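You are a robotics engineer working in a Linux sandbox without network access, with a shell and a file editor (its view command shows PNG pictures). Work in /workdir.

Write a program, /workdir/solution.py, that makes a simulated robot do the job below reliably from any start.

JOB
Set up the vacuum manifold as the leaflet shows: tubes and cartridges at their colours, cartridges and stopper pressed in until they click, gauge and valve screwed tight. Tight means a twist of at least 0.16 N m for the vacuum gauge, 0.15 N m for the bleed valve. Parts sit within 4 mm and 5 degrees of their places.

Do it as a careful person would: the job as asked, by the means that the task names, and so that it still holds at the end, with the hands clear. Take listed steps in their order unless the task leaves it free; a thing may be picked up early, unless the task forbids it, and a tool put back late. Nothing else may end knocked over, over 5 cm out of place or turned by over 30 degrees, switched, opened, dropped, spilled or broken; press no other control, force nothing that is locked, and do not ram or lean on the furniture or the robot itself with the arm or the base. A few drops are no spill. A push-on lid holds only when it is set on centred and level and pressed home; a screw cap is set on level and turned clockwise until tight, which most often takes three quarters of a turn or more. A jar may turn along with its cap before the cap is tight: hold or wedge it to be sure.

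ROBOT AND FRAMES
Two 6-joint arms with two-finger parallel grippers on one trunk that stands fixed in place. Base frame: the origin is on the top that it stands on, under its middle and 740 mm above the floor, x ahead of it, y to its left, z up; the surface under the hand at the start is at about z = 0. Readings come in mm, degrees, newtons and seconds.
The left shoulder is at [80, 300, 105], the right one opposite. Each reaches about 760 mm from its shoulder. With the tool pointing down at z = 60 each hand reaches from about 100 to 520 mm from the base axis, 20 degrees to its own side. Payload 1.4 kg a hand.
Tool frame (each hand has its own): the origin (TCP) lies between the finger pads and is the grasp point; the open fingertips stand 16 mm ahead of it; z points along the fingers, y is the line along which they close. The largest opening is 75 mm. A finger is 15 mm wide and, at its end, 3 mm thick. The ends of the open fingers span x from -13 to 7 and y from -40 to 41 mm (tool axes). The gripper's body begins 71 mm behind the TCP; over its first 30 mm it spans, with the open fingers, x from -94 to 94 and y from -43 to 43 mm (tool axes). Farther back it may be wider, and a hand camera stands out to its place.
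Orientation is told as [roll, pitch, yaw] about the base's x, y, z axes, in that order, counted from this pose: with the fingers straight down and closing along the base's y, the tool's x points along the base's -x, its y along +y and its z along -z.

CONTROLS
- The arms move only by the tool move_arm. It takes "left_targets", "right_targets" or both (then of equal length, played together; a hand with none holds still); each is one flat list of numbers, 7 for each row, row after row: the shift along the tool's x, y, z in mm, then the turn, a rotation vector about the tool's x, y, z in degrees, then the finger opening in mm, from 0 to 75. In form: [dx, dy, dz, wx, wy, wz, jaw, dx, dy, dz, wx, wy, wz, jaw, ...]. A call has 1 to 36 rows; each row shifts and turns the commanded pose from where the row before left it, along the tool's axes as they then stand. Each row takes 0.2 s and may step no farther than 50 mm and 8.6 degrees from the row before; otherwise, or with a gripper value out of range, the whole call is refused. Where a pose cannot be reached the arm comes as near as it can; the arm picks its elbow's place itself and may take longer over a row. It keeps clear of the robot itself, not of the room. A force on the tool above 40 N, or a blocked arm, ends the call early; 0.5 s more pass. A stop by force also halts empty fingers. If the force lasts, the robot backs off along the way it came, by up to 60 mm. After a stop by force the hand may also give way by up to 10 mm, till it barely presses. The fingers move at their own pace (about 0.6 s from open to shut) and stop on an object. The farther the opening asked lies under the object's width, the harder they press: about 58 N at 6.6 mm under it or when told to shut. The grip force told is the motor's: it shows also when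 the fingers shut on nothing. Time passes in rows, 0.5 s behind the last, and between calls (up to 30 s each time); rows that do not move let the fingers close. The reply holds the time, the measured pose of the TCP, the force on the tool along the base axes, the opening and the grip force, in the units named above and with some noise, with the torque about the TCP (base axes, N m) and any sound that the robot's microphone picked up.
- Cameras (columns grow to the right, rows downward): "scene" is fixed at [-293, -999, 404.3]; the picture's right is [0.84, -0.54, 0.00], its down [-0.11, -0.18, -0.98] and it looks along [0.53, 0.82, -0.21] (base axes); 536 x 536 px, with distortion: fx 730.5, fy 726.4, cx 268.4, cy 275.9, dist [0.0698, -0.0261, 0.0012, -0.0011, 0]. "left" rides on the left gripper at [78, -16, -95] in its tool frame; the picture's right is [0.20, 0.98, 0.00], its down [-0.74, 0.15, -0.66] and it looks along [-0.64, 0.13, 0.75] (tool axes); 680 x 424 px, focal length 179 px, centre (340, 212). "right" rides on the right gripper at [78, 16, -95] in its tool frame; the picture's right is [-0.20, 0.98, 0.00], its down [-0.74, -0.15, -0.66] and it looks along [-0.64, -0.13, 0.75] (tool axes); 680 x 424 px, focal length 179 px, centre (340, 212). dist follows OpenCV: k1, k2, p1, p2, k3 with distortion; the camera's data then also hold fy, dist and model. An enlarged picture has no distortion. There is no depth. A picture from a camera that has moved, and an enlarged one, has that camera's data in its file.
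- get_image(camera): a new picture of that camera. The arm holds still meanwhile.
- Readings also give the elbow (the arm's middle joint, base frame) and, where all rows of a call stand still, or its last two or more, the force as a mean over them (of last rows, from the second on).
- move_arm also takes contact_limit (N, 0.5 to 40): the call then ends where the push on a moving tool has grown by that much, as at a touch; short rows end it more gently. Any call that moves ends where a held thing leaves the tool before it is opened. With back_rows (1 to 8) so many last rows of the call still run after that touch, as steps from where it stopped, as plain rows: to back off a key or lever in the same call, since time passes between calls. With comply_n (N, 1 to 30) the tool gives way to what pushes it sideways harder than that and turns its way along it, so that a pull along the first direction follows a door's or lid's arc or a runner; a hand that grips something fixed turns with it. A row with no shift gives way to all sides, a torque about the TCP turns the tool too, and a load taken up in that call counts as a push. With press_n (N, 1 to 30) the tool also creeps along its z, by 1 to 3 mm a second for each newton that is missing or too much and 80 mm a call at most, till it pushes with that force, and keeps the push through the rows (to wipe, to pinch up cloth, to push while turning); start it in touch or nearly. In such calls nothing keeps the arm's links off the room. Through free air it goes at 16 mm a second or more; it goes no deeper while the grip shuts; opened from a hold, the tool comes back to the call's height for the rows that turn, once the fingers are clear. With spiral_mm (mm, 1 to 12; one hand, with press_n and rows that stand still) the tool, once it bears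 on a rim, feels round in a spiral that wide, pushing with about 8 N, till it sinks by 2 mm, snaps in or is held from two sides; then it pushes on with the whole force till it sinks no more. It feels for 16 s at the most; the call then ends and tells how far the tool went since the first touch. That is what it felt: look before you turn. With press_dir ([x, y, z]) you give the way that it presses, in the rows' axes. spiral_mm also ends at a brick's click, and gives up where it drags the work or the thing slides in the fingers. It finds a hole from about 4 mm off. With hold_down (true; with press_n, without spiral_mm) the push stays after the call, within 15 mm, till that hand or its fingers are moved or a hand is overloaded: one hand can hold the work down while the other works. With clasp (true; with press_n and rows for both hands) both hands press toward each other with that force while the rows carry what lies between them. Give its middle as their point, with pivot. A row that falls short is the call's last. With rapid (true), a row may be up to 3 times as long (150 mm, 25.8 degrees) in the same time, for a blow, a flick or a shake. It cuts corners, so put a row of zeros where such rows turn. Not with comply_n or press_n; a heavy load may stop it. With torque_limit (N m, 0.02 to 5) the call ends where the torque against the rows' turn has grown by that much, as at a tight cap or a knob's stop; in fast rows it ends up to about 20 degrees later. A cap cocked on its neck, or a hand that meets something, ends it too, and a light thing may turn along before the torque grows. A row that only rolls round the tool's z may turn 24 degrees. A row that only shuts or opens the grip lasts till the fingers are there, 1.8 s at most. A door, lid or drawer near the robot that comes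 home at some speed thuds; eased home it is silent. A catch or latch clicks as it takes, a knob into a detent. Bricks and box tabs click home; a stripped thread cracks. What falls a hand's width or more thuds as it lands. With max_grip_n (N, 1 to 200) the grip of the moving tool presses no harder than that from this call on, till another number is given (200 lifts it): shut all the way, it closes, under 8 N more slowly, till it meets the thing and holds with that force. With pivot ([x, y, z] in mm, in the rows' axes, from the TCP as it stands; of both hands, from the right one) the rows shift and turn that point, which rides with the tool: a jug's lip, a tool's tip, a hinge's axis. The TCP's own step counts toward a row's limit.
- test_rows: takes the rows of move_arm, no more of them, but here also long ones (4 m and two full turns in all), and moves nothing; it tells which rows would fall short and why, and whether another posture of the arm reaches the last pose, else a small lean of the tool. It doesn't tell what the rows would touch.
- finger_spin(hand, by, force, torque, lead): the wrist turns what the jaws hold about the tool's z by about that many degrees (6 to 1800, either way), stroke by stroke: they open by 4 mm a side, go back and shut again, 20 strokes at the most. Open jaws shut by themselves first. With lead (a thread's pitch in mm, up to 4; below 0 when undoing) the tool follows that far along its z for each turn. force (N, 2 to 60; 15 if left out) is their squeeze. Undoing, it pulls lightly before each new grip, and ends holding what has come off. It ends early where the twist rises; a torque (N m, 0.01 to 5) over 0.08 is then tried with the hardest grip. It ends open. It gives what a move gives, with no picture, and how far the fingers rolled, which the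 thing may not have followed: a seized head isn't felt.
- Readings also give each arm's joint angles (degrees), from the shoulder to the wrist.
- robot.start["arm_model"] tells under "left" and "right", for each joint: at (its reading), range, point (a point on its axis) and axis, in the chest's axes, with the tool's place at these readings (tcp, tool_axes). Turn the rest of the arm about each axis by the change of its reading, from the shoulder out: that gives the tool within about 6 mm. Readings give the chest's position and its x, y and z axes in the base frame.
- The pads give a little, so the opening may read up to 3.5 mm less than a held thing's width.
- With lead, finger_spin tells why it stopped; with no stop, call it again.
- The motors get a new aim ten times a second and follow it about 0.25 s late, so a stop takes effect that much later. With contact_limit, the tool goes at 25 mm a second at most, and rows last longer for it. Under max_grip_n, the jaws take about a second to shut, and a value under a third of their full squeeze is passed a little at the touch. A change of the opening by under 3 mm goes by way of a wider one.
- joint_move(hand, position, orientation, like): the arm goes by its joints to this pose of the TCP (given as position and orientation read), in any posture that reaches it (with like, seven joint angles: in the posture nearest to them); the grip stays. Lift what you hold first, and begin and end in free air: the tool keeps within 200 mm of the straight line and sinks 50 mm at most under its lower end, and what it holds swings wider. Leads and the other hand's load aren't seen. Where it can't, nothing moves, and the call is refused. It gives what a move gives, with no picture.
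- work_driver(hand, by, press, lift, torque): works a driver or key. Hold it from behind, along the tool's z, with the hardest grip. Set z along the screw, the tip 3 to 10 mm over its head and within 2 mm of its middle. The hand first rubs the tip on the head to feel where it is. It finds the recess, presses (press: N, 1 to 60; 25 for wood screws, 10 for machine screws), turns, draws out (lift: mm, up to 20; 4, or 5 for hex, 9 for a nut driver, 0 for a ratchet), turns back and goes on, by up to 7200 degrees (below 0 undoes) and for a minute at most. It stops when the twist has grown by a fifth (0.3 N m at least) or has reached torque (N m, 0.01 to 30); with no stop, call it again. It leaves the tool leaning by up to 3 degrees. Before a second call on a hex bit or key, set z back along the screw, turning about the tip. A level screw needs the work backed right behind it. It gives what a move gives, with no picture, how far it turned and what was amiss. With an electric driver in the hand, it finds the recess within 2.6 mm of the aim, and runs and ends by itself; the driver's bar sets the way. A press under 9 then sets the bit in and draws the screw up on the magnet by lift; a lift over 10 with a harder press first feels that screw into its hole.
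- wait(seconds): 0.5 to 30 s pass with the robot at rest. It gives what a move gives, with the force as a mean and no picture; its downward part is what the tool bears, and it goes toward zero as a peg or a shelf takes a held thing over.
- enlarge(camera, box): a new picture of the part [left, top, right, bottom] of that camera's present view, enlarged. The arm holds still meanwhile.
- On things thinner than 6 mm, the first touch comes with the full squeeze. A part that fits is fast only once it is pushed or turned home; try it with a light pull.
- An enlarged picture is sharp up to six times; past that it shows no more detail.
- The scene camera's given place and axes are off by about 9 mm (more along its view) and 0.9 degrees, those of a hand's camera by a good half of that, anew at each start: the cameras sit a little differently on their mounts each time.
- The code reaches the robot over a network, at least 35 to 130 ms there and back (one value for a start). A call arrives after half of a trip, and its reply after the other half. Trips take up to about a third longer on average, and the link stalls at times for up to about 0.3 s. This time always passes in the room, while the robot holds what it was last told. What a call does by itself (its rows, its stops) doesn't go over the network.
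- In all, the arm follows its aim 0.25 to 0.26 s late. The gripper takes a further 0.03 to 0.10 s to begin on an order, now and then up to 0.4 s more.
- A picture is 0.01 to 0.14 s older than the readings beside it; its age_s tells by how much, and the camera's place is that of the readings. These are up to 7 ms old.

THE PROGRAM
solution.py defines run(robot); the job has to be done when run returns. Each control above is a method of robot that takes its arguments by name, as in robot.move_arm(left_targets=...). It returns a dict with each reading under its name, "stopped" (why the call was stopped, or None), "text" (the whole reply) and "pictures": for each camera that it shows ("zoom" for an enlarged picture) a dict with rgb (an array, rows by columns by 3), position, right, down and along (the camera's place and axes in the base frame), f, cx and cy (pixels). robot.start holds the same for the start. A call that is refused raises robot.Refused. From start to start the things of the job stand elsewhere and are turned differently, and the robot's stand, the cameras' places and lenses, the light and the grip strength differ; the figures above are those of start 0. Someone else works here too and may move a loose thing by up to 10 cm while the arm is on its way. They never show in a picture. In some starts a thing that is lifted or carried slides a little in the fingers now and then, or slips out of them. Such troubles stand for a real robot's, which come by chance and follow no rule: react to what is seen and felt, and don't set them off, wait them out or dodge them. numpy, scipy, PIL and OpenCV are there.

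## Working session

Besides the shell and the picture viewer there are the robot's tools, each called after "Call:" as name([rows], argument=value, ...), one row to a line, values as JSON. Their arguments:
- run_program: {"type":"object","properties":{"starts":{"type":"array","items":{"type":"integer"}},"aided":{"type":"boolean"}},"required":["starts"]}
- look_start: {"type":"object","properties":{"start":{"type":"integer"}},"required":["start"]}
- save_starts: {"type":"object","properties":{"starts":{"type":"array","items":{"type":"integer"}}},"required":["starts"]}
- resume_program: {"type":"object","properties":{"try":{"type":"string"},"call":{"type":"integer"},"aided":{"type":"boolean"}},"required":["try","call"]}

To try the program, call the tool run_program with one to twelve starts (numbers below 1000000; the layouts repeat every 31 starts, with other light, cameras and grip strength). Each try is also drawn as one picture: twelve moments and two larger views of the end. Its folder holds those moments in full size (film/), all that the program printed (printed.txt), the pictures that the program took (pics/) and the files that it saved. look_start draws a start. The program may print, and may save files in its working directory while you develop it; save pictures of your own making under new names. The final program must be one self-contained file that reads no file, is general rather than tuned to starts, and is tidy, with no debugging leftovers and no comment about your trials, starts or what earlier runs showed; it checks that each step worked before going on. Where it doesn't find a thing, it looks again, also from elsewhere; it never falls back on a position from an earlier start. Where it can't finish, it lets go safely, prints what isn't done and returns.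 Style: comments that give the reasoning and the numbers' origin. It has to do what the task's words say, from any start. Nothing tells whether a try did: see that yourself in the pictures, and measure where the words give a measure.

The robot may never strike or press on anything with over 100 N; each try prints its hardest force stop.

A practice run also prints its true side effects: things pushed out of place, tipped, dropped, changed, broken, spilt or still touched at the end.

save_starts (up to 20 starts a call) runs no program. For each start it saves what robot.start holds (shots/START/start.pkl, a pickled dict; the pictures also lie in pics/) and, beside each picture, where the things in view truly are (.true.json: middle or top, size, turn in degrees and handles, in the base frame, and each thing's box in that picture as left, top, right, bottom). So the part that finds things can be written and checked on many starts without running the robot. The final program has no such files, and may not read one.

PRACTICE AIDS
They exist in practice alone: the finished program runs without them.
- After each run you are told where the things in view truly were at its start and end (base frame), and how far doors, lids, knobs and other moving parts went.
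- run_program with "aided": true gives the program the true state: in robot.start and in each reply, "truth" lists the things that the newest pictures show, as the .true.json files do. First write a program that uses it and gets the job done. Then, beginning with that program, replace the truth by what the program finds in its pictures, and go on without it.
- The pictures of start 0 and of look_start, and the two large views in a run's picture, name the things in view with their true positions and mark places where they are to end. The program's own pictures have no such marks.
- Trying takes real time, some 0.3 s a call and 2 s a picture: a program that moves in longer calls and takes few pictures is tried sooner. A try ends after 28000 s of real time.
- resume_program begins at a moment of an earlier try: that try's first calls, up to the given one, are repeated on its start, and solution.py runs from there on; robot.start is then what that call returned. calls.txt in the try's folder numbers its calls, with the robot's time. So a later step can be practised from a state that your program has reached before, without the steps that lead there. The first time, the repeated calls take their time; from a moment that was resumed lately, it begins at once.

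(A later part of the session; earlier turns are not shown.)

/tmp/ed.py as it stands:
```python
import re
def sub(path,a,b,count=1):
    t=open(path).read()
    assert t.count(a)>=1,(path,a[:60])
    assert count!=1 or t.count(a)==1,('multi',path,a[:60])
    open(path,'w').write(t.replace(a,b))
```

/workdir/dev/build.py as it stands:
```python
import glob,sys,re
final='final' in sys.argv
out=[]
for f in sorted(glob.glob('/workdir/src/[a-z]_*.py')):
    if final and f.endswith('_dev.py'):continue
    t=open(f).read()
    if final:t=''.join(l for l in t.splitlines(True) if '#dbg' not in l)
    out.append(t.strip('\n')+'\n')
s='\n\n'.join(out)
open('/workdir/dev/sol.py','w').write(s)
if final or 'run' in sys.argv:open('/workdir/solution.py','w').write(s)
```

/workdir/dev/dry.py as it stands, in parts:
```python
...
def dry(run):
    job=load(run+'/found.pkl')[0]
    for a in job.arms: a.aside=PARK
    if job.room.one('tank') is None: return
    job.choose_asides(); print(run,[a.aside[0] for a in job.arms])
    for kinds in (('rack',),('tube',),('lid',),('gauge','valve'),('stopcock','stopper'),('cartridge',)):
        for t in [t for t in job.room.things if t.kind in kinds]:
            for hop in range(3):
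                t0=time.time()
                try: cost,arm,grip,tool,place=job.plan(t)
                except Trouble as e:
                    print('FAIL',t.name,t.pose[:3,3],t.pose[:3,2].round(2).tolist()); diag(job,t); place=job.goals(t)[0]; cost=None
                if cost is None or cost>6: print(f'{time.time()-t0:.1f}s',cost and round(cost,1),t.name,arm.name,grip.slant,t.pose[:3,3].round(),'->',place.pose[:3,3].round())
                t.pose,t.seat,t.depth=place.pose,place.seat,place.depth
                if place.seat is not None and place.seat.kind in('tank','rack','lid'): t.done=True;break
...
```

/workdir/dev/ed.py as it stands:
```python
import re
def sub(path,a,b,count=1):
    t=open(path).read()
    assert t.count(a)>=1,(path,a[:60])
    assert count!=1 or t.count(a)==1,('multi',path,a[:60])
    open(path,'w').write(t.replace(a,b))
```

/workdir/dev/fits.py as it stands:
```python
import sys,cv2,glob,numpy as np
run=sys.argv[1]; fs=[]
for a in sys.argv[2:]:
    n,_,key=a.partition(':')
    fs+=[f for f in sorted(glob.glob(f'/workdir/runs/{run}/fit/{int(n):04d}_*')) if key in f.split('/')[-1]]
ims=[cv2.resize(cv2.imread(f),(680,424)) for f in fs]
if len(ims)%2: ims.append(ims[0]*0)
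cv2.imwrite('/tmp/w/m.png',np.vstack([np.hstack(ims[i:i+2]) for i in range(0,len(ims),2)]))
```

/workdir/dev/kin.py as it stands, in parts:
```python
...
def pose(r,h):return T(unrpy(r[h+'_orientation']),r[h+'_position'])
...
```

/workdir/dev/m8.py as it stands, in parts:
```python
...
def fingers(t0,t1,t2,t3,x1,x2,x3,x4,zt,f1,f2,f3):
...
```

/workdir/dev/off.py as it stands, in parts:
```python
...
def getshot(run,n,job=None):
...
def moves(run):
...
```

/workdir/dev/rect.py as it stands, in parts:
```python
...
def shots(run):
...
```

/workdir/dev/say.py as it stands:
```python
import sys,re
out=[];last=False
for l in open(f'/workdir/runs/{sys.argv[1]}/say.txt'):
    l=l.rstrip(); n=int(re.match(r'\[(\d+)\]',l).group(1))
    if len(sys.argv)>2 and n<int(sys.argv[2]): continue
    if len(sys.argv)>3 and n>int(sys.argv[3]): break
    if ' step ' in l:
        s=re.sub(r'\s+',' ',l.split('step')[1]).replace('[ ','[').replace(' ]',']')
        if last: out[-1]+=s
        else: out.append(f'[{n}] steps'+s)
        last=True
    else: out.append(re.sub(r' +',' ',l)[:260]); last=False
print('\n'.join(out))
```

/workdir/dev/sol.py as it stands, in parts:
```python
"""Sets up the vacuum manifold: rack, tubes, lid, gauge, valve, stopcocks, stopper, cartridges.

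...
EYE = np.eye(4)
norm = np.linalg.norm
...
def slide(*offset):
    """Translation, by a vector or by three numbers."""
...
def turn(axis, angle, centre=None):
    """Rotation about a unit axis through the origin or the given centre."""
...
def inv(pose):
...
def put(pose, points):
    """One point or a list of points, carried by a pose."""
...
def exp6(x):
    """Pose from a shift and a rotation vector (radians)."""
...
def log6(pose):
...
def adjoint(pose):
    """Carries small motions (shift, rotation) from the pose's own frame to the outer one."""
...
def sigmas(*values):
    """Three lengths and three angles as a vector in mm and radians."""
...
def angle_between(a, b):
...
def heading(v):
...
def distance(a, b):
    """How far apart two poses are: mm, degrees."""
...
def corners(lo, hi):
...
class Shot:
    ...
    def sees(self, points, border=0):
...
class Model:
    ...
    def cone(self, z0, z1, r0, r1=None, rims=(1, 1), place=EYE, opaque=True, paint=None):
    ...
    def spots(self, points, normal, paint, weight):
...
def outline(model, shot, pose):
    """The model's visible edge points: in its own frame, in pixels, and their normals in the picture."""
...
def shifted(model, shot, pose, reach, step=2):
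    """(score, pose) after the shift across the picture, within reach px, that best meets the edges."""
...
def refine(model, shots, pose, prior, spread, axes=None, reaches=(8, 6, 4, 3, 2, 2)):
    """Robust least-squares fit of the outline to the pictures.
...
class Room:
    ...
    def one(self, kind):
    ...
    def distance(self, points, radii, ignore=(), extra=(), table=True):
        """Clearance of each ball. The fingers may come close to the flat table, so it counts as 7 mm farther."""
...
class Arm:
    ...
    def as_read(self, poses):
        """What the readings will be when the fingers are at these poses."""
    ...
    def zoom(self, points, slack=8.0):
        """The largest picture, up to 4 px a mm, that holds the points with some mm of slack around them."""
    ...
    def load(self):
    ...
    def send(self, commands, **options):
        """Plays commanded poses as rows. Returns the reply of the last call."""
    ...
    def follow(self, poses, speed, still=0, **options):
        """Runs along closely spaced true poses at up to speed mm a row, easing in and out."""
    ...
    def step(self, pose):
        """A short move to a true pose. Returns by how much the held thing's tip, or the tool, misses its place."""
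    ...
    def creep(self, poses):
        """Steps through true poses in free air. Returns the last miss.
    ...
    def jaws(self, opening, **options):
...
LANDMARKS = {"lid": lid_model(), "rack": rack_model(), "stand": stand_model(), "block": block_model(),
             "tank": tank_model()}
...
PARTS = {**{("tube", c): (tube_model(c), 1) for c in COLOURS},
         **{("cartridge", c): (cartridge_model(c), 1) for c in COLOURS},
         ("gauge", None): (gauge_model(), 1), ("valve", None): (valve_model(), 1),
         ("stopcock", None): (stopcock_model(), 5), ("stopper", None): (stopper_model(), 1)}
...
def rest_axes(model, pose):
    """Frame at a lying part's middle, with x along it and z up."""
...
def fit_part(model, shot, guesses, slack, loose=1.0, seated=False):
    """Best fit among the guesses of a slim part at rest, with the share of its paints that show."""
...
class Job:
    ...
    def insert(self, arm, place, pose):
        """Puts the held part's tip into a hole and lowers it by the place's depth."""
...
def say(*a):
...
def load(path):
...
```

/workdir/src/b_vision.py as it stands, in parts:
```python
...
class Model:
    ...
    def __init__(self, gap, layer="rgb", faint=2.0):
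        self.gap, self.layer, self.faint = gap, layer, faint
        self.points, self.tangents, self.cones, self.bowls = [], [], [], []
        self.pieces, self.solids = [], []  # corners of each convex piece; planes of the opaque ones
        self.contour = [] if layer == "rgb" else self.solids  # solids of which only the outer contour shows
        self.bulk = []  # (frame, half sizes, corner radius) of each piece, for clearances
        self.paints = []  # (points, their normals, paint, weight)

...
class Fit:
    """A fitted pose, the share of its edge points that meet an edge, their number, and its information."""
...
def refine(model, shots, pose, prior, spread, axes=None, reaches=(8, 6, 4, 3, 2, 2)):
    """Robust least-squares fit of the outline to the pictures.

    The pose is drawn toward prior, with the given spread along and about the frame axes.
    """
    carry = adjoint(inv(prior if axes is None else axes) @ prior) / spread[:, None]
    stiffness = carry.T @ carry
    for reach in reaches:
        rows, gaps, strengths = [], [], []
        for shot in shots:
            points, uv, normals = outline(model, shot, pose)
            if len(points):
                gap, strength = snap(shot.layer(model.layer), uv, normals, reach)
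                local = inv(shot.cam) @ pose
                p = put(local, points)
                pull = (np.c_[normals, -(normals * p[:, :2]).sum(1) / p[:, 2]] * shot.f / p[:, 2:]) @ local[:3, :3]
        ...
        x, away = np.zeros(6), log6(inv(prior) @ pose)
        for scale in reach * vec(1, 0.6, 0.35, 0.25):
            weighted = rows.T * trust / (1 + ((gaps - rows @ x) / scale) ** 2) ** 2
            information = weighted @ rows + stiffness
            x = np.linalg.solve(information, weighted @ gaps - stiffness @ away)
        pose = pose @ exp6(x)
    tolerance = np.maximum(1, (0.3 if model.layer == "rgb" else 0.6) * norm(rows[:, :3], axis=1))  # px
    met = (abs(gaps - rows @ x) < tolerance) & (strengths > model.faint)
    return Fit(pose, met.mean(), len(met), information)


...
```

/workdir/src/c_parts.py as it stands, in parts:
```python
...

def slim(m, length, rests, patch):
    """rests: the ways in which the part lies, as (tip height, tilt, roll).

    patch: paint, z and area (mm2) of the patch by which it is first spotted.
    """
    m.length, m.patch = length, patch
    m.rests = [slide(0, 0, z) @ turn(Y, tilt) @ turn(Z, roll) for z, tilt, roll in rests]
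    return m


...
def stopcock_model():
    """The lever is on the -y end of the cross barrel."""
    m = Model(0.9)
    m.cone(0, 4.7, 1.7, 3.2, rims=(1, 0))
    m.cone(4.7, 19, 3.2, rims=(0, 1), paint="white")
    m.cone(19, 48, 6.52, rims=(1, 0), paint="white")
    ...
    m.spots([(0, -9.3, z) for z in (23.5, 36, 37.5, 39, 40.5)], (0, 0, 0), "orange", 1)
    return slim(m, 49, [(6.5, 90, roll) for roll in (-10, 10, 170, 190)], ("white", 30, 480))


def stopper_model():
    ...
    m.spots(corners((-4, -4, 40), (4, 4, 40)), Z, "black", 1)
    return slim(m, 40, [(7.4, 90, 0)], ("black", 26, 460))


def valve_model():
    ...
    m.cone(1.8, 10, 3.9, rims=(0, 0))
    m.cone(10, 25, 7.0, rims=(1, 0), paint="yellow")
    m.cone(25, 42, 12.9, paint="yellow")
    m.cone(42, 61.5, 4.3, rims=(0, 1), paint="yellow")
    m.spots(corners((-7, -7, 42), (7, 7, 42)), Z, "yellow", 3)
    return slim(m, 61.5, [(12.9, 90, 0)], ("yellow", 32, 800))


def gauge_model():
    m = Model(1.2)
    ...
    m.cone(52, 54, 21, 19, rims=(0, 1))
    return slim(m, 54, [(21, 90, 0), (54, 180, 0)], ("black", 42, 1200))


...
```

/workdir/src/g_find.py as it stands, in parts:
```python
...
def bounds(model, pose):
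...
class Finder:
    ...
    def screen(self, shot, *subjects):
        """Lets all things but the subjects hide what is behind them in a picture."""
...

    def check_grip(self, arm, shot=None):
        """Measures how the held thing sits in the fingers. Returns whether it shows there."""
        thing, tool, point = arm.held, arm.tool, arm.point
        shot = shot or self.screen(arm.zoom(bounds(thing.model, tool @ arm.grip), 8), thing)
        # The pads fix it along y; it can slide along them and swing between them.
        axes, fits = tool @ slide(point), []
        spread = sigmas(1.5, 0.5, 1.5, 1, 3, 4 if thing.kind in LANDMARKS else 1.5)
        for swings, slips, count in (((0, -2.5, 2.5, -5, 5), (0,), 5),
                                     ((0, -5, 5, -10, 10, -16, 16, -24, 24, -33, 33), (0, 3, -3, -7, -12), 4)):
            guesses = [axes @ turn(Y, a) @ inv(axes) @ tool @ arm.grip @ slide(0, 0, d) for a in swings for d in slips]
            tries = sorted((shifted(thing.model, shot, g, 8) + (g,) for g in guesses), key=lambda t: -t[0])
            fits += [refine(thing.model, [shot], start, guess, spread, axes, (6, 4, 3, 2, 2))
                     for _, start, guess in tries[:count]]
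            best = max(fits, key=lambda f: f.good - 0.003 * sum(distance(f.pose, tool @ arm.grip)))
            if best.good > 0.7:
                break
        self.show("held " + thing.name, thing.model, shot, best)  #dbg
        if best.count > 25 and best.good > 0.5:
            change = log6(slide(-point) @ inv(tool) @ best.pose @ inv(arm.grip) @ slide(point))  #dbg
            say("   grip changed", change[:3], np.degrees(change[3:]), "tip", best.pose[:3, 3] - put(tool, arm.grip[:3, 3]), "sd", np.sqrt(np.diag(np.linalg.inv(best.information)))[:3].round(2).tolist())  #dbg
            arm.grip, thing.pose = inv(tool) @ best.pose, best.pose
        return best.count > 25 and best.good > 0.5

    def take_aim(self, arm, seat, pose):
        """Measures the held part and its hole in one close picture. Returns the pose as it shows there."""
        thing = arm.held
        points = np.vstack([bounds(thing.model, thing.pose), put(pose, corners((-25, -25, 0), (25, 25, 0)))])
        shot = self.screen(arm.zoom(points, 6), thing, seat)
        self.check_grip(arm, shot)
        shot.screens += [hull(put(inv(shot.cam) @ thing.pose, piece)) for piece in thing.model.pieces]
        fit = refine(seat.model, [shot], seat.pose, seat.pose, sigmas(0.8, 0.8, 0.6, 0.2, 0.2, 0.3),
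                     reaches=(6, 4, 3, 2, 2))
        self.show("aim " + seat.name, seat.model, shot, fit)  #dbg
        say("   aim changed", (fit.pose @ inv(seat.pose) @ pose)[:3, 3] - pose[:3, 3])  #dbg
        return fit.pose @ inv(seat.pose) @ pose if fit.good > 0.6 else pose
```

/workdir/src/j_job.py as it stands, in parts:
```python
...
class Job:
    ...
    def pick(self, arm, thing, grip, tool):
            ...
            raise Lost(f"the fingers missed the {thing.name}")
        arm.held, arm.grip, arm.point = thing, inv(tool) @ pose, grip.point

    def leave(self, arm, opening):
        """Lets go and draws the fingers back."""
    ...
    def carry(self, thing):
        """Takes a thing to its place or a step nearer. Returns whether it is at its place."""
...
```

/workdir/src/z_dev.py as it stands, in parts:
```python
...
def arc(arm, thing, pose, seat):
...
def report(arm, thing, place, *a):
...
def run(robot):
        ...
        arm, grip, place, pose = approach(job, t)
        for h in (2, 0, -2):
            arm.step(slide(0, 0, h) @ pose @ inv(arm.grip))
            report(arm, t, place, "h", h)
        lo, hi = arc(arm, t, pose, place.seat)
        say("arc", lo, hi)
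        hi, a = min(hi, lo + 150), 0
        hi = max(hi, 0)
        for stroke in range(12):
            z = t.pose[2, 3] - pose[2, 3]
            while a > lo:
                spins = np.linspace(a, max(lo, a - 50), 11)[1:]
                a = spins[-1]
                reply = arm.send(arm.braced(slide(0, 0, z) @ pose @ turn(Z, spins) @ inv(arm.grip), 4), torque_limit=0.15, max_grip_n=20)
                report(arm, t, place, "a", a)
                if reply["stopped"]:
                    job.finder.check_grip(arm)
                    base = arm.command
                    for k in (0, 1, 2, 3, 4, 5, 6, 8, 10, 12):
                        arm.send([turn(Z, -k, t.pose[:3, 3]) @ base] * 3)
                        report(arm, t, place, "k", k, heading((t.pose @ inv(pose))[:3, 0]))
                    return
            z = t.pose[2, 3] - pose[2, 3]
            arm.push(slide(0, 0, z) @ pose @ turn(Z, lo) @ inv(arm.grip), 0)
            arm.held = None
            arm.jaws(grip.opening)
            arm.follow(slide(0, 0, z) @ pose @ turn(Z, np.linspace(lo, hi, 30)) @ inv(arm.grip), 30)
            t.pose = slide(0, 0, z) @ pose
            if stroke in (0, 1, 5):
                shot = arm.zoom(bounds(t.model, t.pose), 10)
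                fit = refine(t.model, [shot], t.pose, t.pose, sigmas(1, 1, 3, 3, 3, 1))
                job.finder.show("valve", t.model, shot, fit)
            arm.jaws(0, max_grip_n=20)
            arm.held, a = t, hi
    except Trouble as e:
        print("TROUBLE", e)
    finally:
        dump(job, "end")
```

```bash
cd /workdir; python3 dev/fits.py 020_start9 102 103 106:held 107; python3 - <<'E'
import sys; sys.path.insert(0,'/workdir/dev')
from off import *
for m in moves('020_start9'):
    if m['call']>=205:
        c,r=m['command'],m['read']
        print(m['call'],'cmd',c[:3,3],'read',r[:3,3],'rot',np.degrees(Rotation.from_matrix(r[:3,:3]@c[:3,:3].T).as_rotvec()),'F',m['force'],m['torque'].round(2).tolist(),m['q'],m['width'],m['stopped'])
E
```

```text
205 cmd [348.8 141.5 168.2] read [349.9 141.5 165.5] rot [ 0.4  0.6 -0.8] F [ 5.2 -2.6  3.3] [0.07, 0.05, -0.05] [28.5  6.8 87.7 68.  89.8  0.2] 24.5 None
206 cmd [348.  148.1 161. ] read [350.7 141.1 164.8] rot [-2.  -0.3  0.3] F [-4.3  0.3  6.7] [-0.04, -0.12, 0.14] [ 25.1  11.5  81.9  77.6  71.7 -49.9] 24.9 None
207 cmd [350.2 145.5 168. ] read [351.6 142.8 166.5] rot [-0.8  0.6  0.2] F [ 0.3 -0.9 -0.4] [-0.08, 0.03, 0.03] [ 25.   11.   82.2  77.3  72.  -50.3] 24.9 None
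208 cmd [350.2 145.5 168. ] read [351.3 143.1 166.1] rot [-0.5  0.5 -0.2] F [ 3.5 -0.9  3.1] [-0.06, 0.05, 0.0] [ 25.1  10.9  82.4  77.3  72.1 -50.6] 34.9 None
209 cmd [351.1 137.9 168.3] read [353.5 136.7 166.7] rot [-0.1  0.2 -0.6] F [-3.7  4.  -5.2] [-0.09, 0.0, -0.06] [ 31.7  11.1  82.   76.6 107.   51.5] 34.9 None
211 cmd [351.1 137.9 168.3] read [353.7 136.9 166.8] rot [-0.3  0.1 -0.4] F [ 0.4 -0.6 -0.2] [0.0, 0.01, 0.01] [ 31.7  11.1  82.   76.6 106.9  51.7] 0.0 None
212 cmd [343.9 144.2 158.2] read [345.5 143.7 155.8] rot [0.2 0.3 0. ] F [ 3.  -3.5  1.7] [0.06, 0.05, 0.08] [28.5  7.5 88.9 68.3 90.   1.1] 0.0 None
```

View /tmp/w/m.png

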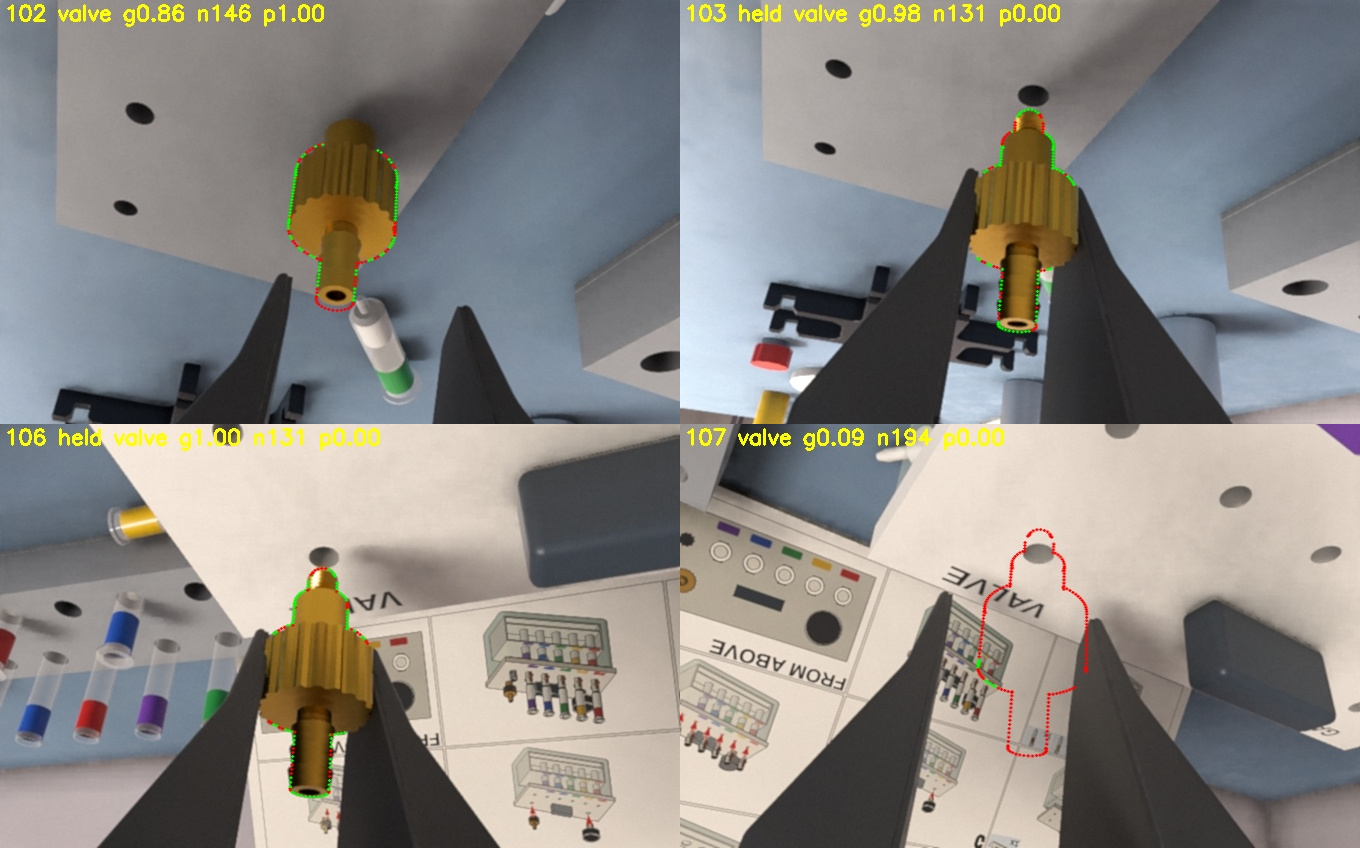

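```bash
cd /workdir; ls runs/020_start9/film runs/020_start9/pics | head -40; tail -12 runs/020_start9/calls.txt; python3 - <<'E'
import cv2,glob,numpy as np
fs=sorted(glob.glob('/workdir/runs/020_start9/film/*'))
ims=[cv2.imread(f) for f in fs]; print([i.shape for i in ims])
im=cv2.imread('/workdir/runs/020_start9/film.png')[600:]
a=cv2.resize(ims[-1],(640,640))
cv2.imwrite('/tmp/w/m.png',np.vstack([im,np.hstack([a,cv2.resize(ims[-2],(640,640))])]))
E
```

```text
runs/020_start9/film:
00_297s.png
01_297s.png
02_314s.png
03_314s.png
04_314s.png
05_314s.png
06_332s.png
07_332s.png
08_332s.png
09_332s.png
10_338s.png
11_338s.png

runs/020_start9/pics:
212_zoom.json
212_zoom.png
214_zoom.json
214_zoom.png
215_zoom.json
215_zoom.png
223_zoom.json
223_zoom.png
226_zoom.json
226_zoom.png
227_zoom.json
227_zoom.png
230_zoom.json
230_zoom.png
242_zoom.json
242_zoom.png
201 318.2 s move_arm
202 319.0 s move_arm
203 319.9 s move_arm
204 320.7 s move_arm
205 321.5 s move_arm
206 325.4 s move_arm
207 326.6 s move_arm
208 328.0 s move_arm
209 331.8 s move_arm
210 331.9 s enlarge
211 335.0 s move_arm
212 337.7 s move_arm
[(400, 640, 3), (400, 640, 3), (400, 640, 3), (400, 640, 3), (400, 640, 3), (400, 640, 3), (400, 640, 3), (400, 640, 3), (400, 640, 3), (400, 640, 3), (400, 640, 3), (400, 640, 3)]
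```

View /tmp/w/m.png

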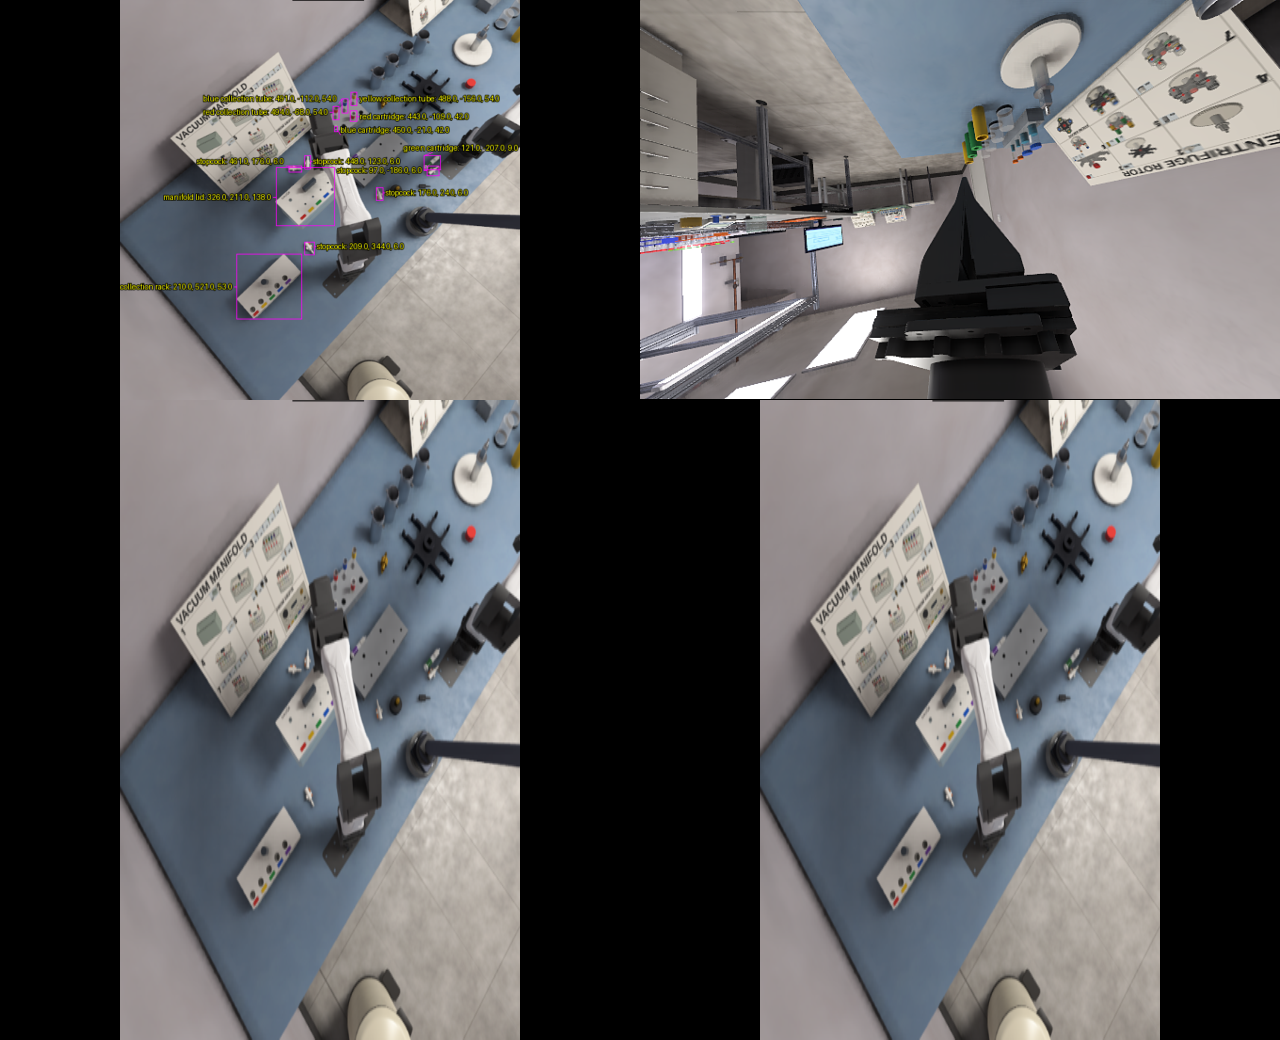

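```bash
cd /workdir; cat > dev/scale.py <<'E'
import sys; sys.path.insert(0,'/workdir/dev')
from off import *
import re,os
res={}
for run in sys.argv[1:]:
    R='/workdir/runs/'+run
    try: job=load(R+'/found.pkl')[0]
    except Exception as e: print(run,'noload',e); continue
    src=open(R+'/say.txt').read() if os.path.exists(R+'/say.txt') else open(R+'/printed.txt').read()
    last=load(R+'/found.pkl')[2]
    ns=sorted({int(n) for n in re.findall(r'fit (\d+) \(',src) if int(n)<=last})
    for n in ns:
        s=getshot(R,n,job)
        for t in job.room.things:
            if t.kind in LANDMARKS: continue
            m=PARTS[(t.kind,t.colour)][0]; mid=put(t.pose,(0,0,m.length/2))
            if not s.sees(mid[None],30)[0] or s.f/norm(mid-s.cam[:3,3])<1.8: continue
            if t.seat is not None:
                z0={'tube':4,'cartridge':4}.get(t.kind,14)+t.seat.pose[2,3]+m.length/2
            else: z0=min((put(r,(0,0,m.length/2))[2] for r in m.rests),key=lambda z:abs(z-mid[2]))
            _,start=shifted(m,s,t.pose,10)
            f=refine(m,[s],start,start,sigmas(15,15,15,1,1,3),rest_axes(m,start),(6,4,3,3,2,2,2))
            if f.good<0.65 or f.count<60: continue
            p=put(f.pose,(0,0,m.length/2)); e=s.cam[:3,3]
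            if (e-p)[2]/norm(e-p)<.6 or norm(p-mid)>15: continue
            res.setdefault((t.kind,t.seat is not None),[]).append(((e[2]-p[2])/(e[2]-z0)-1)*100)
for k,v in sorted(res.items()): print(k,len(v),'median % farther',np.round(np.median(v),2),'sd',np.round(np.std(v),2),np.round(v,1)[:16])
E
python3 dev/scale.py 017_start0 017_start9 017_start15 013_start0 013_start10 013_start15 013_start9 012_start10 011_start7
```

```text
011_start7 noload [Errno 2] No such file or directory: '/workdir/runs/011_start7/found.pkl'
('cartridge', False) 40 median % farther 0.28 sd 1.2 [ 4.   0.3  4.   0.3  0.3  0.2  0.3  0.3  0.4  0.4  0.5 -0.1 -0.1  0.8 -0.2 -2.1]
('cartridge', True) 17 median % farther 0.07 sd 1.3 [ 0.   0.1  4.2  0.4  0.3 -0.8 -0.6  0.9  0.9 -2.8 -0.4  0.1  0.3  0.  -0.3  0.3]
('gauge', False) 2 median % farther 1.9 sd 0.14 [2.  1.8]
('gauge', True) 11 median % farther 1.15 sd 0.54 [ 1.6  1.4  1.8  1.2  1.2  1.   1.2 -0.2  0.7  0.4  0.6]
('stopcock', False) 36 median % farther 0.47 sd 0.53 [ 1.   0.7  0.4  0.5 -0.1  0.5  0.5  0.3  0.7  0.8  0.3 -0.3  0.8  0.4  0.6 -0.4]
('stopper', False) 1 median % farther -3.67 sd 0.0 [-3.7]
('tube', True) 7 median % farther 0.76 sd 1.89 [ 3.7  1.1  4.8  0.8  0.5  0.  -0.9]
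('valve', True) 3 median % farther 1.79 sd 0.29 [1.7 1.8 2.4]
```

```bash
cd /workdir; python3 - <<'E'
import sys; sys.path.insert(0,'dev')
from ed import sub
sub('src/b_vision.py','''        self.gap, self.layer, self.faint = gap, layer, faint
''','''        self.gap, self.layer, self.faint = gap, layer, faint
        self.small = (0.0, 0.0)  # blur and ribs make it look smaller than it is: by what share, and the spread of that
''')
sub('src/b_vision.py','''    carry = adjoint(inv(prior if axes is None else axes) @ prior) / spread[:, None]
    stiffness = carry.T @ carry
''','''    carry = adjoint(inv(prior) @ (prior if axes is None else axes)) * spread
    # What looks smaller seems to be farther away; that share of the fit is taken back at the end.
    ray, (small, unsure) = np.r_[-put(inv(prior), shots[0].cam[:3, 3]), 0, 0, 0], model.small
    ray[2] += getattr(model, "length", 0) / 2
    stiffness = np.linalg.inv(carry @ carry.T + unsure ** 2 * np.outer(ray, ray))
    prior, pose = prior @ exp6(small * ray), pose @ exp6(small * ray)
''')
sub('src/b_vision.py','''    return Fit(pose, met.mean(), len(met), information)''','''    small += unsure ** 2 * ray @ stiffness @ log6(inv(prior) @ pose)
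    return Fit(pose @ exp6(-small * ray), met.mean(), len(met), information)''')
sub('src/c_parts.py','''def slim(m, length, rests, patch):''','''def slim(m, length, rests, patch, small=(0.004, 0.012)):''')
sub('src/c_parts.py','''    m.length, m.patch = length, patch''','''    m.length, m.patch, m.small = length, patch, small''')
sub('src/c_parts.py','''("yellow", 32, 800))''','''("yellow", 32, 800), (0.026, 0.02))''')
sub('src/c_parts.py','''("black", 42, 1200))''','''("black", 42, 1200), (0.012, 0.012))''')
sub('src/c_parts.py','''("black", 26, 460))''','''("black", 26, 460), (0.0, 0.03))''')
sub('src/c_parts.py','''("white", 30, 480))''','''("white", 30, 480), (0.005, 0.007))''')
sub('src/g_find.py','''            guesses = [axes @ turn(Y, a) @ inv(axes) @ tool @ arm.grip @ slide(0, 0, d) for a in swings for d in slips]''','''            guesses = [axes @ turn(Y, a) @ inv(axes) @ tool @ arm.grips[0] @ slide(0, 0, d) for a in swings for d in slips]''')
t=open('src/z_dev.py').read()
a=t.index('        for h in (2, 0, -2):'); b=t.index('    except Trouble as e:')
t=t[:a]+'''        lo, hi = arc(arm, t, pose, place.seat)
        say("arc", lo, hi)
        at = lambda z, a: slide(0, 0, z) @ pose @ turn(Z, a) @ inv(arm.grip)
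        arm.follow(at(9, np.linspace(0, hi, 10)), 20)
        arm.creep([at(h, hi) for h in (8, 6.5, 5)])
        for h in np.arange(3.5, -12, -1.5):
            miss = arm.step(at(h, hi))
            report(arm, t, place, "h", h)
            if miss[2] > 2.5:
                break
        job.finder.check_grip(arm)
        for stroke in range(10):
            z, a = t.pose[2, 3] - pose[2, 3], hi
            while a > lo:
                spins = np.linspace(a, max(lo, a - 35), 9)[1:]
                a = spins[-1]
                reply = arm.send(at(z - 2.5, spins), torque_limit=0.15, max_grip_n=20)
                report(arm, t, place, "a", a)
                z = t.pose[2, 3] - pose[2, 3]
                if reply["stopped"]:
                    job.finder.check_grip(arm)
                    base = arm.command
                    for k in (0, 1, 2, 3, 4, 5, 6, 8, 10, 12):
                        arm.send([turn(Z, -k, t.pose[:3, 3]) @ base] * 3)
                        report(arm, t, place, "k", k, heading((t.pose @ inv(pose))[:3, 0]))
                    return
            if stroke == 0:
                for h in (0, 2, 4):
                    arm.step(at(z + h, lo))
                    report(arm, t, place, "pull", h)
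                arm.step(at(z - 2, lo))
            arm.step(at(z, lo))
            arm.held = None
            arm.jaws(grip.opening)
            t.pose = slide(0, 0, z) @ pose
            shot = arm.zoom(bounds(t.model, t.pose), 10)
            fit = refine(t.model, [shot], t.pose, t.pose, sigmas(1, 1, 3, 3, 3, 1))
            job.finder.show("valve", t.model, shot, fit)
            say("free", put(inv(place.seat.pose), fit.pose[:3, 3]), angle_between(fit.pose[:3, 2], Z))
            arm.follow(at(z, np.linspace(lo, hi, 30)), 30)
            arm.jaws(0, max_grip_n=20)
            arm.held = t
'''+t[b:]
open('src/z_dev.py','w').write(t)
t=open('src/g_find.py').read()
a=t.index('    def check_grip'); b=t.index('    def take_aim')
t=t[:a]+'''    def check_grip(self, arm, shot=None):
        """Measures how the held thing sits in the fingers. Returns whether it shows there.

        Fits that agree are averaged; one that tells of a slip has to be clearly the better one.
        """
        thing, tool, point = arm.held, arm.tool, arm.point
        shot = shot or self.screen(arm.zoom(bounds(thing.model, tool @ arm.grip), 8), thing)
        # The pads fix it along y; it can slide along them and swing between them.
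        axes, before, fits = tool @ slide(point), tool @ arm.grips[0], []
        spread = sigmas(1.2, 0.5, 1.2, 1, 3, 4 if thing.kind in LANDMARKS else 1.5)

        def change(fit):
            box = bounds(thing.model, EYE)
            return norm(put(fit.pose, box) - put(tool @ arm.grip, box), axis=1).max() * bool(arm.grips[1:])

        for swings, slips, count in (((0, -2.5, 2.5, -5, 5), (0,), 5),
                                     ((0, -5, 5, -10, 10, -16, 16, -24, 24, -33, 33), (0, 3, -3, -7, -12), 4)):
            guesses = [axes @ turn(Y, a) @ inv(axes) @ before @ slide(0, 0, d) for a in swings for d in slips]
            tries = sorted((shifted(thing.model, shot, g, 8) + (g,) for g in guesses), key=lambda t: -t[0])
            fits += [refine(thing.model, [shot], start, guess, spread, axes, (6, 4, 3, 2, 2))
                     for _, start, guess in [(0, tool @ arm.grip, before)] + tries[:count]]
            best = max(fits, key=lambda f: f.good - min(0.02 * change(f), 0.12) - 0.002 * sum(distance(f.pose, before)))
            if best.good > 0.7:
                break
        self.show("held " + thing.name, thing.model, shot, best)  #dbg
        if best.count < 25 or best.good < 0.5:
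            return False
        delta = log6(slide(-point) @ inv(tool) @ best.pose @ inv(arm.grip) @ slide(point))  #dbg
        say("   grip changed", delta[:3], np.degrees(delta[3:]), "tip", best.pose[:3, 3] - put(tool, arm.grip[:3, 3]), "SLIP" * int(change(best) > 3))  #dbg
        seen = inv(tool) @ best.pose
        arm.grips = [seen, seen] if change(best) > 3 else arm.grips + [seen]
        arm.grip = seen @ exp6(log6(inv(seen) @ np.array(arm.grips[1:])).mean(0))
        thing.pose = tool @ arm.grip
        return True

'''+t[b:]
open('src/g_find.py','w').write(t)
sub('src/j_job.py','''        arm.held, arm.grip, arm.point = thing, inv(tool) @ pose, grip.point
''','''        arm.held, arm.grip, arm.point = thing, inv(tool) @ pose, grip.point
        arm.grips = [arm.grip]
''')
E
python3 dev/build.py run
```

```text
(no output)
```

Call:
resume_program(try="018_start9", call=182)

```text
start 9: the program ran to its end; ended at 354 s after 44 calls; force stops 0; side effects: none; picture: runs/021_start9/film.png
truly, at the start (base frame, mm): collection rack middle [210.0, 521.0, 53.0], turned -90.0 degrees; manifold lid middle [478.0, 547.0, 22.0], turned -167.0 degrees; red collection tube middle [494.0, -68.0, 54.0], turned -94.0 degrees; stopcock middle [209.0, 344.0, 6.0], turned 81.0 degrees; yellow collection tube middle [488.0, -156.0, 54.0], turned -94.0 degrees; stopcock middle [461.0, 176.0, 6.0], turned 134.0 degrees; green collection tube middle [501.0, 19.0, 54.0], turned -94.0 degrees; stopcock middle [111.0, -189.0, 6.0], turned -151.0 degrees; blue collection tube middle [491.0, -112.0, 54.0], turned -94.0 degrees; stopcock middle [176.0, 24.0, 6.0], turned -121.0 degrees; purple collection tube middle [497.0, -25.0, 54.0], turned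 -94.0 degrees; stopcock middle [448.0, 123.0, 6.0], turned -135.0 degrees; red cartridge middle [443.0, -109.0, 42.0], turned 86.0 degrees; yellow cartridge middle [420.0, 23.0, 9.0], turned -3.0 degrees; green cartridge middle [366.0, -239.0, 9.0], turned 39.0 degrees; blue cartridge middle [450.0, -21.0, 42.0], turned 86.0 degrees
truly, at the end (base frame, mm): collection rack middle [210.0, 521.0, 53.0], turned -90.0 degrees; manifold lid middle [326.0, 211.0, 138.0], turned -90.0 degrees; red collection tube middle [494.0, -68.0, 54.0], turned -94.0 degrees; stopcock middle [209.0, 344.0, 6.0], turned 81.0 degrees; yellow collection tube middle [488.0, -156.0, 54.0], turned -94.0 degrees; stopcock middle [461.0, 176.0, 6.0], turned 134.0 degrees; green collection tube middle [501.0, 19.0, 54.0], turned -94.0 degrees; stopcock middle [111.0, -189.0, 6.0], turned -151.0 degrees; blue collection tube middle [491.0, -112.0, 54.0], turned -94.0 degrees; stopcock middle [176.0, 24.0, 6.0], turned -121.0 degrees; purple collection tube middle [497.0, -25.0, 54.0], turned -94.0 degrees; stopcock middle [448.0, 123.0, 6.0], turned -135.0 degrees; red cartridge middle [443.0, -109.0, 42.0], turned 86.0 degrees; yellow cartridge middle [420.0, 23.0, 9.0], turned -3.0 degrees; green cartridge middle [366.0, -239.0, 9.0], turned 39.0 degrees; blue cartridge middle [450.0, -21.0, 42.0], turned 86.0 degrees
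TROUBLE the valve slipped out of the fingers
CHECKPOINT end call 226 cpu 2 {'move_arm': (36, 101, 131), 'enlarge': (8, 11, 0)}
```

```bash
cd /workdir; python3 dev/say.py 021_start9 | sed 's/ tau \[[^]]*\]//' | grep -v '\] steps'
```

```text
[182] plan valve 0.6 hops 1 left slant 22.5 w 25.8
[183] command off [ 0.7 3.2 -4.6]
[184] fit 101 block g0.98 n191 p0.00 [286.2 -70.4 -0. ]
[184] residual 2.8
[185] fit 102 valve g0.88 n145 p1.00 [ 311.2 -115.9 11.4]
[185] moved by [-1.1 0.4 -3.1] tilt 0.6
[191] closed 24.5 of 25.8 grip 59.9
[193] fit 103 held valve g0.98 n131 p0.00 [ 311.3 -117.5 33.4]
[193] grip changed [-0.3 0.6 -0.7] [ 0.7 -0. -0.7] tip [0.1 0. 0.8]
[195] fit 104 held valve g0.98 n132 p0.00 [363.2 132.3 142.5]
[195] grip changed [0.5 0. 0.4] [-0.3 -1.8 0.3] tip [ 0.7 -0.3 -0.6]
[196] fit 105 lid g0.96 n255 p0.00 [336.3 211.7 114.7]
[196] residual 2.3
[196] seat seen True
[199] fit 106 held valve g0.97 n131 p0.00 [359.9 134.2 138. ]
[199] grip changed [ 0.1 0.2 -0.1] [-0.2 -0.7 0.2] tip [0.4 0. 0. ]
[199] fit 106 aim lid g0.93 n82 p0.00 [335.9 210.7 115.4]
[199] aim changed [-0.8 -0.5 0.9]
[202] arc -40 60
[207] h 3.5 [76.2 24.3 18.6] tilt 0.4 F [ 5.1 -3.8 2.7] Tz -0.01 dq [-0.1, 0.5, -0.1, -0.2, -0.1, -0.2] 24.5
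[208] h 2.0 [76.4 24.7 17.8] tilt 0.4 F [ 1.8 -0.8 2.6] Tz 0.0 dq [-0.2, 0.5, -0.3, -0.1, -0.2, -0.2] 24.5
[209] h 0.5 [76.8 24.3 15.1] tilt 0.4 F [-1.1 1.2 -2.2] Tz -0.02 dq [-0.0, 0.6, -0.0, -0.3, -0.1, -0.2] 24.5
[210] h -1.0 [76.9 24.2 14.9] tilt 0.4 F [ 3. -2.4 5.7] Tz 0.0 dq [-0.0, 0.6, -0.4, 0.0, -0.1, -0.2] 24.5
[211] h -2.5 [76.9 24.1 14.6] tilt 0.5 F [ 2.8 -1.8 7.3] Tz 0.03 dq [0.0, 0.5, -0.5, 0.2, -0.1, -0.1] 24.5
[212] h -4.0 [76.6 24.3 14.3] tilt 0.7 F [ 2.3 -1.4 10.8] Tz -0.02 dq [-0.1, 0.3, -0.6, 0.2, -0.1, -0.1] 24.5
[213] fit 107 held valve g0.98 n111 p0.00 [360.8 134.7 128.7]
[213] grip changed [ 0.2 -0. 0. ] [-0.2 -0.9 0.2] tip [ 0.2 0.3 -0.1]
[214] a 25.0 [83.9 30.5 14.7] tilt 2.4 F [ 1.9 -2.5 6.6] Tz 0.07 dq [-0.0, 0.5, -0.4, 0.4, -0.1, 0.2] 24.9
[215] a -10.0 [86.3 33.4 14.8] tilt 3.4 F [ 2.4 -2.9 5.2] Tz 0.07 dq [-0.1, 0.7, -0.3, -0.3, -0.8, 0.4] 24.9
[216] a -40.0 [87.2 33.8 14.8] tilt 3.6 F [-7.2 1.5 -1.7] Tz 0.09 dq [-0.1, 0.8, -0.6, 0.0, -0.9, 0.4] 24.9
[217] pull 0 [77.8 29.1 15.5] tilt 0.7 F [-1.6 -0.1 -1.1] Tz -0.06 dq [-0.2, 0.6, -0.2, -0.5, -0.3, -0.8] 24.9
[218] pull 2 [78. 29.1 16.4] tilt 0.7 F [-4.1 1.4 -3.4] Tz -0.05 dq [-0.2, 0.5, 0.1, -0.8, -0.3, -0.8] 24.9
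[219] pull 4 [78.1 29.2 18.6] tilt 0.7 F [-0.5 0.5 -0.1] Tz -0.06 dq [-0.2, 0.6, -0.0, -0.8, -0.3, -0.8] 24.9
[223] fit 108 valve g0.88 n189 p0.00 [363.5 135.2 130. ]
[223] free [75.8 27.2 15.6] 6.21649292750784
```

```bash
cd /workdir; python3 - <<'E'
import sys; sys.path.insert(0,'/workdir/dev')
from off import *
import os
job=load('runs/019_start9/end.pkl')[0]
v=job.room.one('valve'); ims=[]
for run,n,pose in (('019_start9',118,slide(314,-116.8,16.5)),('021_start9',103,None),('021_start9',107,None),('021_start9',108,slide(363.5,135.2,130.))):
    s=getshot('/workdir/runs/'+run,n)
    if pose is None: pose=slide(*{103:(311.3,-117.5,33.4),107:(360.8,134.7,128.7)}[n])
    _,p=shifted(v.model,s,pose,25)
    f=refine(v.model,[s],p,p,sigmas(5,5,5,3,3,1),reaches=(10,8,6,4,3,2,2))
    print(f.good,f.pose[:3,3])
    pts,uv,_=outline(v.model,s,f.pose); c=uv.mean(0).astype(int)
    im=cv2.resize(cv2.getRectSubPix(s.rgb[...,::-1].copy(),(200,280),(float(c[0]),float(c[1]))),None,fx=2,fy=2,interpolation=cv2.INTER_CUBIC)
    for p in uv[::2]: cv2.circle(im,tuple(((p-c+(99.75,139.75))*2).round().astype(int).tolist()),1,(0,0,255),-1)
    ims.append(im)
cv2.imwrite('/tmp/w/m.png',np.hstack(ims))
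E
```

```text
0.6884615384615385 [ 316.3 -110.3   17.8]
0.9770992366412213 [ 311.4 -117.8   33.4]
0.9770992366412213 [360.6 134.5 128.8]
0.859375 [363.8 134.6 129.7]
```

View /tmp/w/m.png

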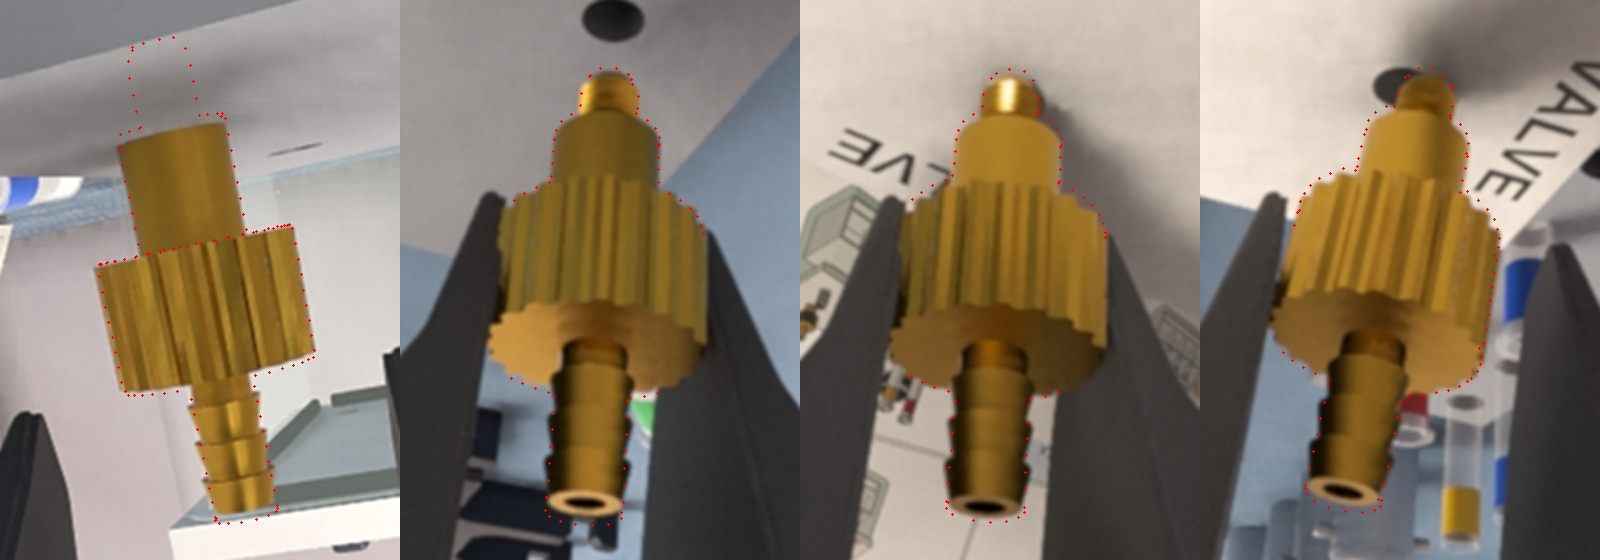

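```bash
cd /workdir; python3 - <<'E'
import sys; sys.path.insert(0,'dev')
from ed import sub
sub('src/c_parts.py','''    m.cone(10, 25, 7.0, rims=(1, 0), paint="yellow")
    m.cone(25, 42, 12.9, paint="yellow")
    m.cone(42, 61.5, 4.3, rims=(0, 1), paint="yellow")
    m.spots(corners((-7, -7, 42), (7, 7, 42)), Z, "yellow", 3)
    return slim(m, 61.5, [(12.9, 90, 0)], ("yellow", 32, 800), (0.026, 0.02))''','''    m.cone(10, 24, 7.0, rims=(1, 0), paint="yellow")
    m.cone(24, 41, 12.8, paint="yellow")
    m.cone(41, 54, 4.2, rims=(0, 0), paint="yellow")
    m.cone(54, 60, 4.5, 3.5, rims=(0, 1))
    m.spots(corners((-7, -7, 41), (7, 7, 41)), Z, "yellow", 3)
    return slim(m, 60, [(12.9, 90, 0)], ("yellow", 32, 800), (0.008, 0.015))''')
sub('src/z_dev.py','arm.send(at(z - 2.5, spins), torque_limit','arm.send(arm.as_read(at(z - 2.5, spins)) @ arm.bias, torque_limit')
E
python3 dev/build.py run; python3 - <<'E'
import sys; sys.path.insert(0,'/workdir/dev')
from off import *
m=PARTS[('valve',None)][0]
for run,n,pose in (('021_start9',102,slide(311.2,-115.9,14)),('020_start9',102,slide(311.3,-116.1,14))):
    s=getshot('/workdir/runs/'+run,n)
    _,p=shifted(m,s,pose,25)
    for small in ((0,0),(0.008,0.015)):
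        m.small=small
        f=refine(m,[s],p,pose,sigmas(5,5,5,.7,.7,1),reaches=(10,8,6,4,3,2,2)); print(f.good,f.pose[:3,3],s.cam[:3,3])
    f=fit_part(m,s,[pose],6,2,True); print('  seated',f.good,f.pose[:3,3])
E
```

```text
0.8235294117647058 [ 311.5 -116.6   12.3] [272.1   6.1 156.6]
0.8235294117647058 [ 311.2 -115.5   13.2] [272.1   6.1 156.6]
  seated 0.8288770053475936 [ 311.2 -115.7   13.1]
0.8440860215053764 [ 311.5 -116.4   12.5] [272.9   5.4 156.3]
0.8279569892473119 [ 311.2 -115.4   13.3] [272.9   5.4 156.3]
  seated 0.8494623655913979 [ 311.3 -115.8   13. ]
```

Call:
resume_program(try="018_start9", call=182)

```text
start 9: the program ran to its end; ended at 350 s after 42 calls; force stops 0; side effects: none; picture: runs/022_start9/film.png
truly, at the start (base frame, mm): collection rack middle [210.0, 521.0, 53.0], turned -90.0 degrees; manifold lid middle [478.0, 547.0, 22.0], turned -167.0 degrees; red collection tube middle [494.0, -68.0, 54.0], turned -94.0 degrees; stopcock middle [209.0, 344.0, 6.0], turned 81.0 degrees; yellow collection tube middle [488.0, -156.0, 54.0], turned -94.0 degrees; stopcock middle [461.0, 176.0, 6.0], turned 134.0 degrees; green collection tube middle [501.0, 19.0, 54.0], turned -94.0 degrees; stopcock middle [111.0, -189.0, 6.0], turned -151.0 degrees; blue collection tube middle [491.0, -112.0, 54.0], turned -94.0 degrees; stopcock middle [176.0, 24.0, 6.0], turned -121.0 degrees; purple collection tube middle [497.0, -25.0, 54.0], turned -94.0 degrees; stopcock middle [448.0, 123.0, 6.0], turned -135.0 degrees; red cartridge middle [443.0, -109.0, 42.0], turned 86.0 degrees; yellow cartridge middle [420.0, 23.0, 9.0], turned -3.0 degrees; green cartridge middle [366.0, -239.0, 9.0], turned 39.0 degrees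; blue cartridge middle [450.0, -21.0, 42.0], turned 86.0 degrees
truly, at the end (base frame, mm): collection rack middle [210.0, 521.0, 53.0], turned -90.0 degrees; manifold lid middle [326.0, 211.0, 138.0], turned -90.0 degrees; red collection tube middle [494.0, -68.0, 54.0], turned -94.0 degrees; stopcock middle [209.0, 344.0, 6.0], turned 81.0 degrees; yellow collection tube middle [488.0, -156.0, 54.0], turned -94.0 degrees; stopcock middle [461.0, 176.0, 6.0], turned 134.0 degrees; green collection tube middle [501.0, 19.0, 54.0], turned -94.0 degrees; stopcock middle [111.0, -189.0, 6.0], turned -151.0 degrees; blue collection tube middle [491.0, -112.0, 54.0], turned -94.0 degrees; stopcock middle [176.0, 24.0, 6.0], turned -121.0 degrees; purple collection tube middle [497.0, -25.0, 54.0], turned -94.0 degrees; stopcock middle [448.0, 123.0, 6.0], turned -135.0 degrees; red cartridge middle [443.0, -109.0, 42.0], turned 86.0 degrees; yellow cartridge middle [420.0, 23.0, 9.0], turned -3.0 degrees; green cartridge middle [366.0, -239.0, 9.0], turned 39.0 degrees; blue cartridge middle [450.0, -21.0, 42.0], turned 86.0 degrees
TROUBLE the valve slipped out of the fingers
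CHECKPOINT end call 224 cpu 2 {'move_arm': (34, 78, 130), 'enlarge': (8, 10, 0)}
```

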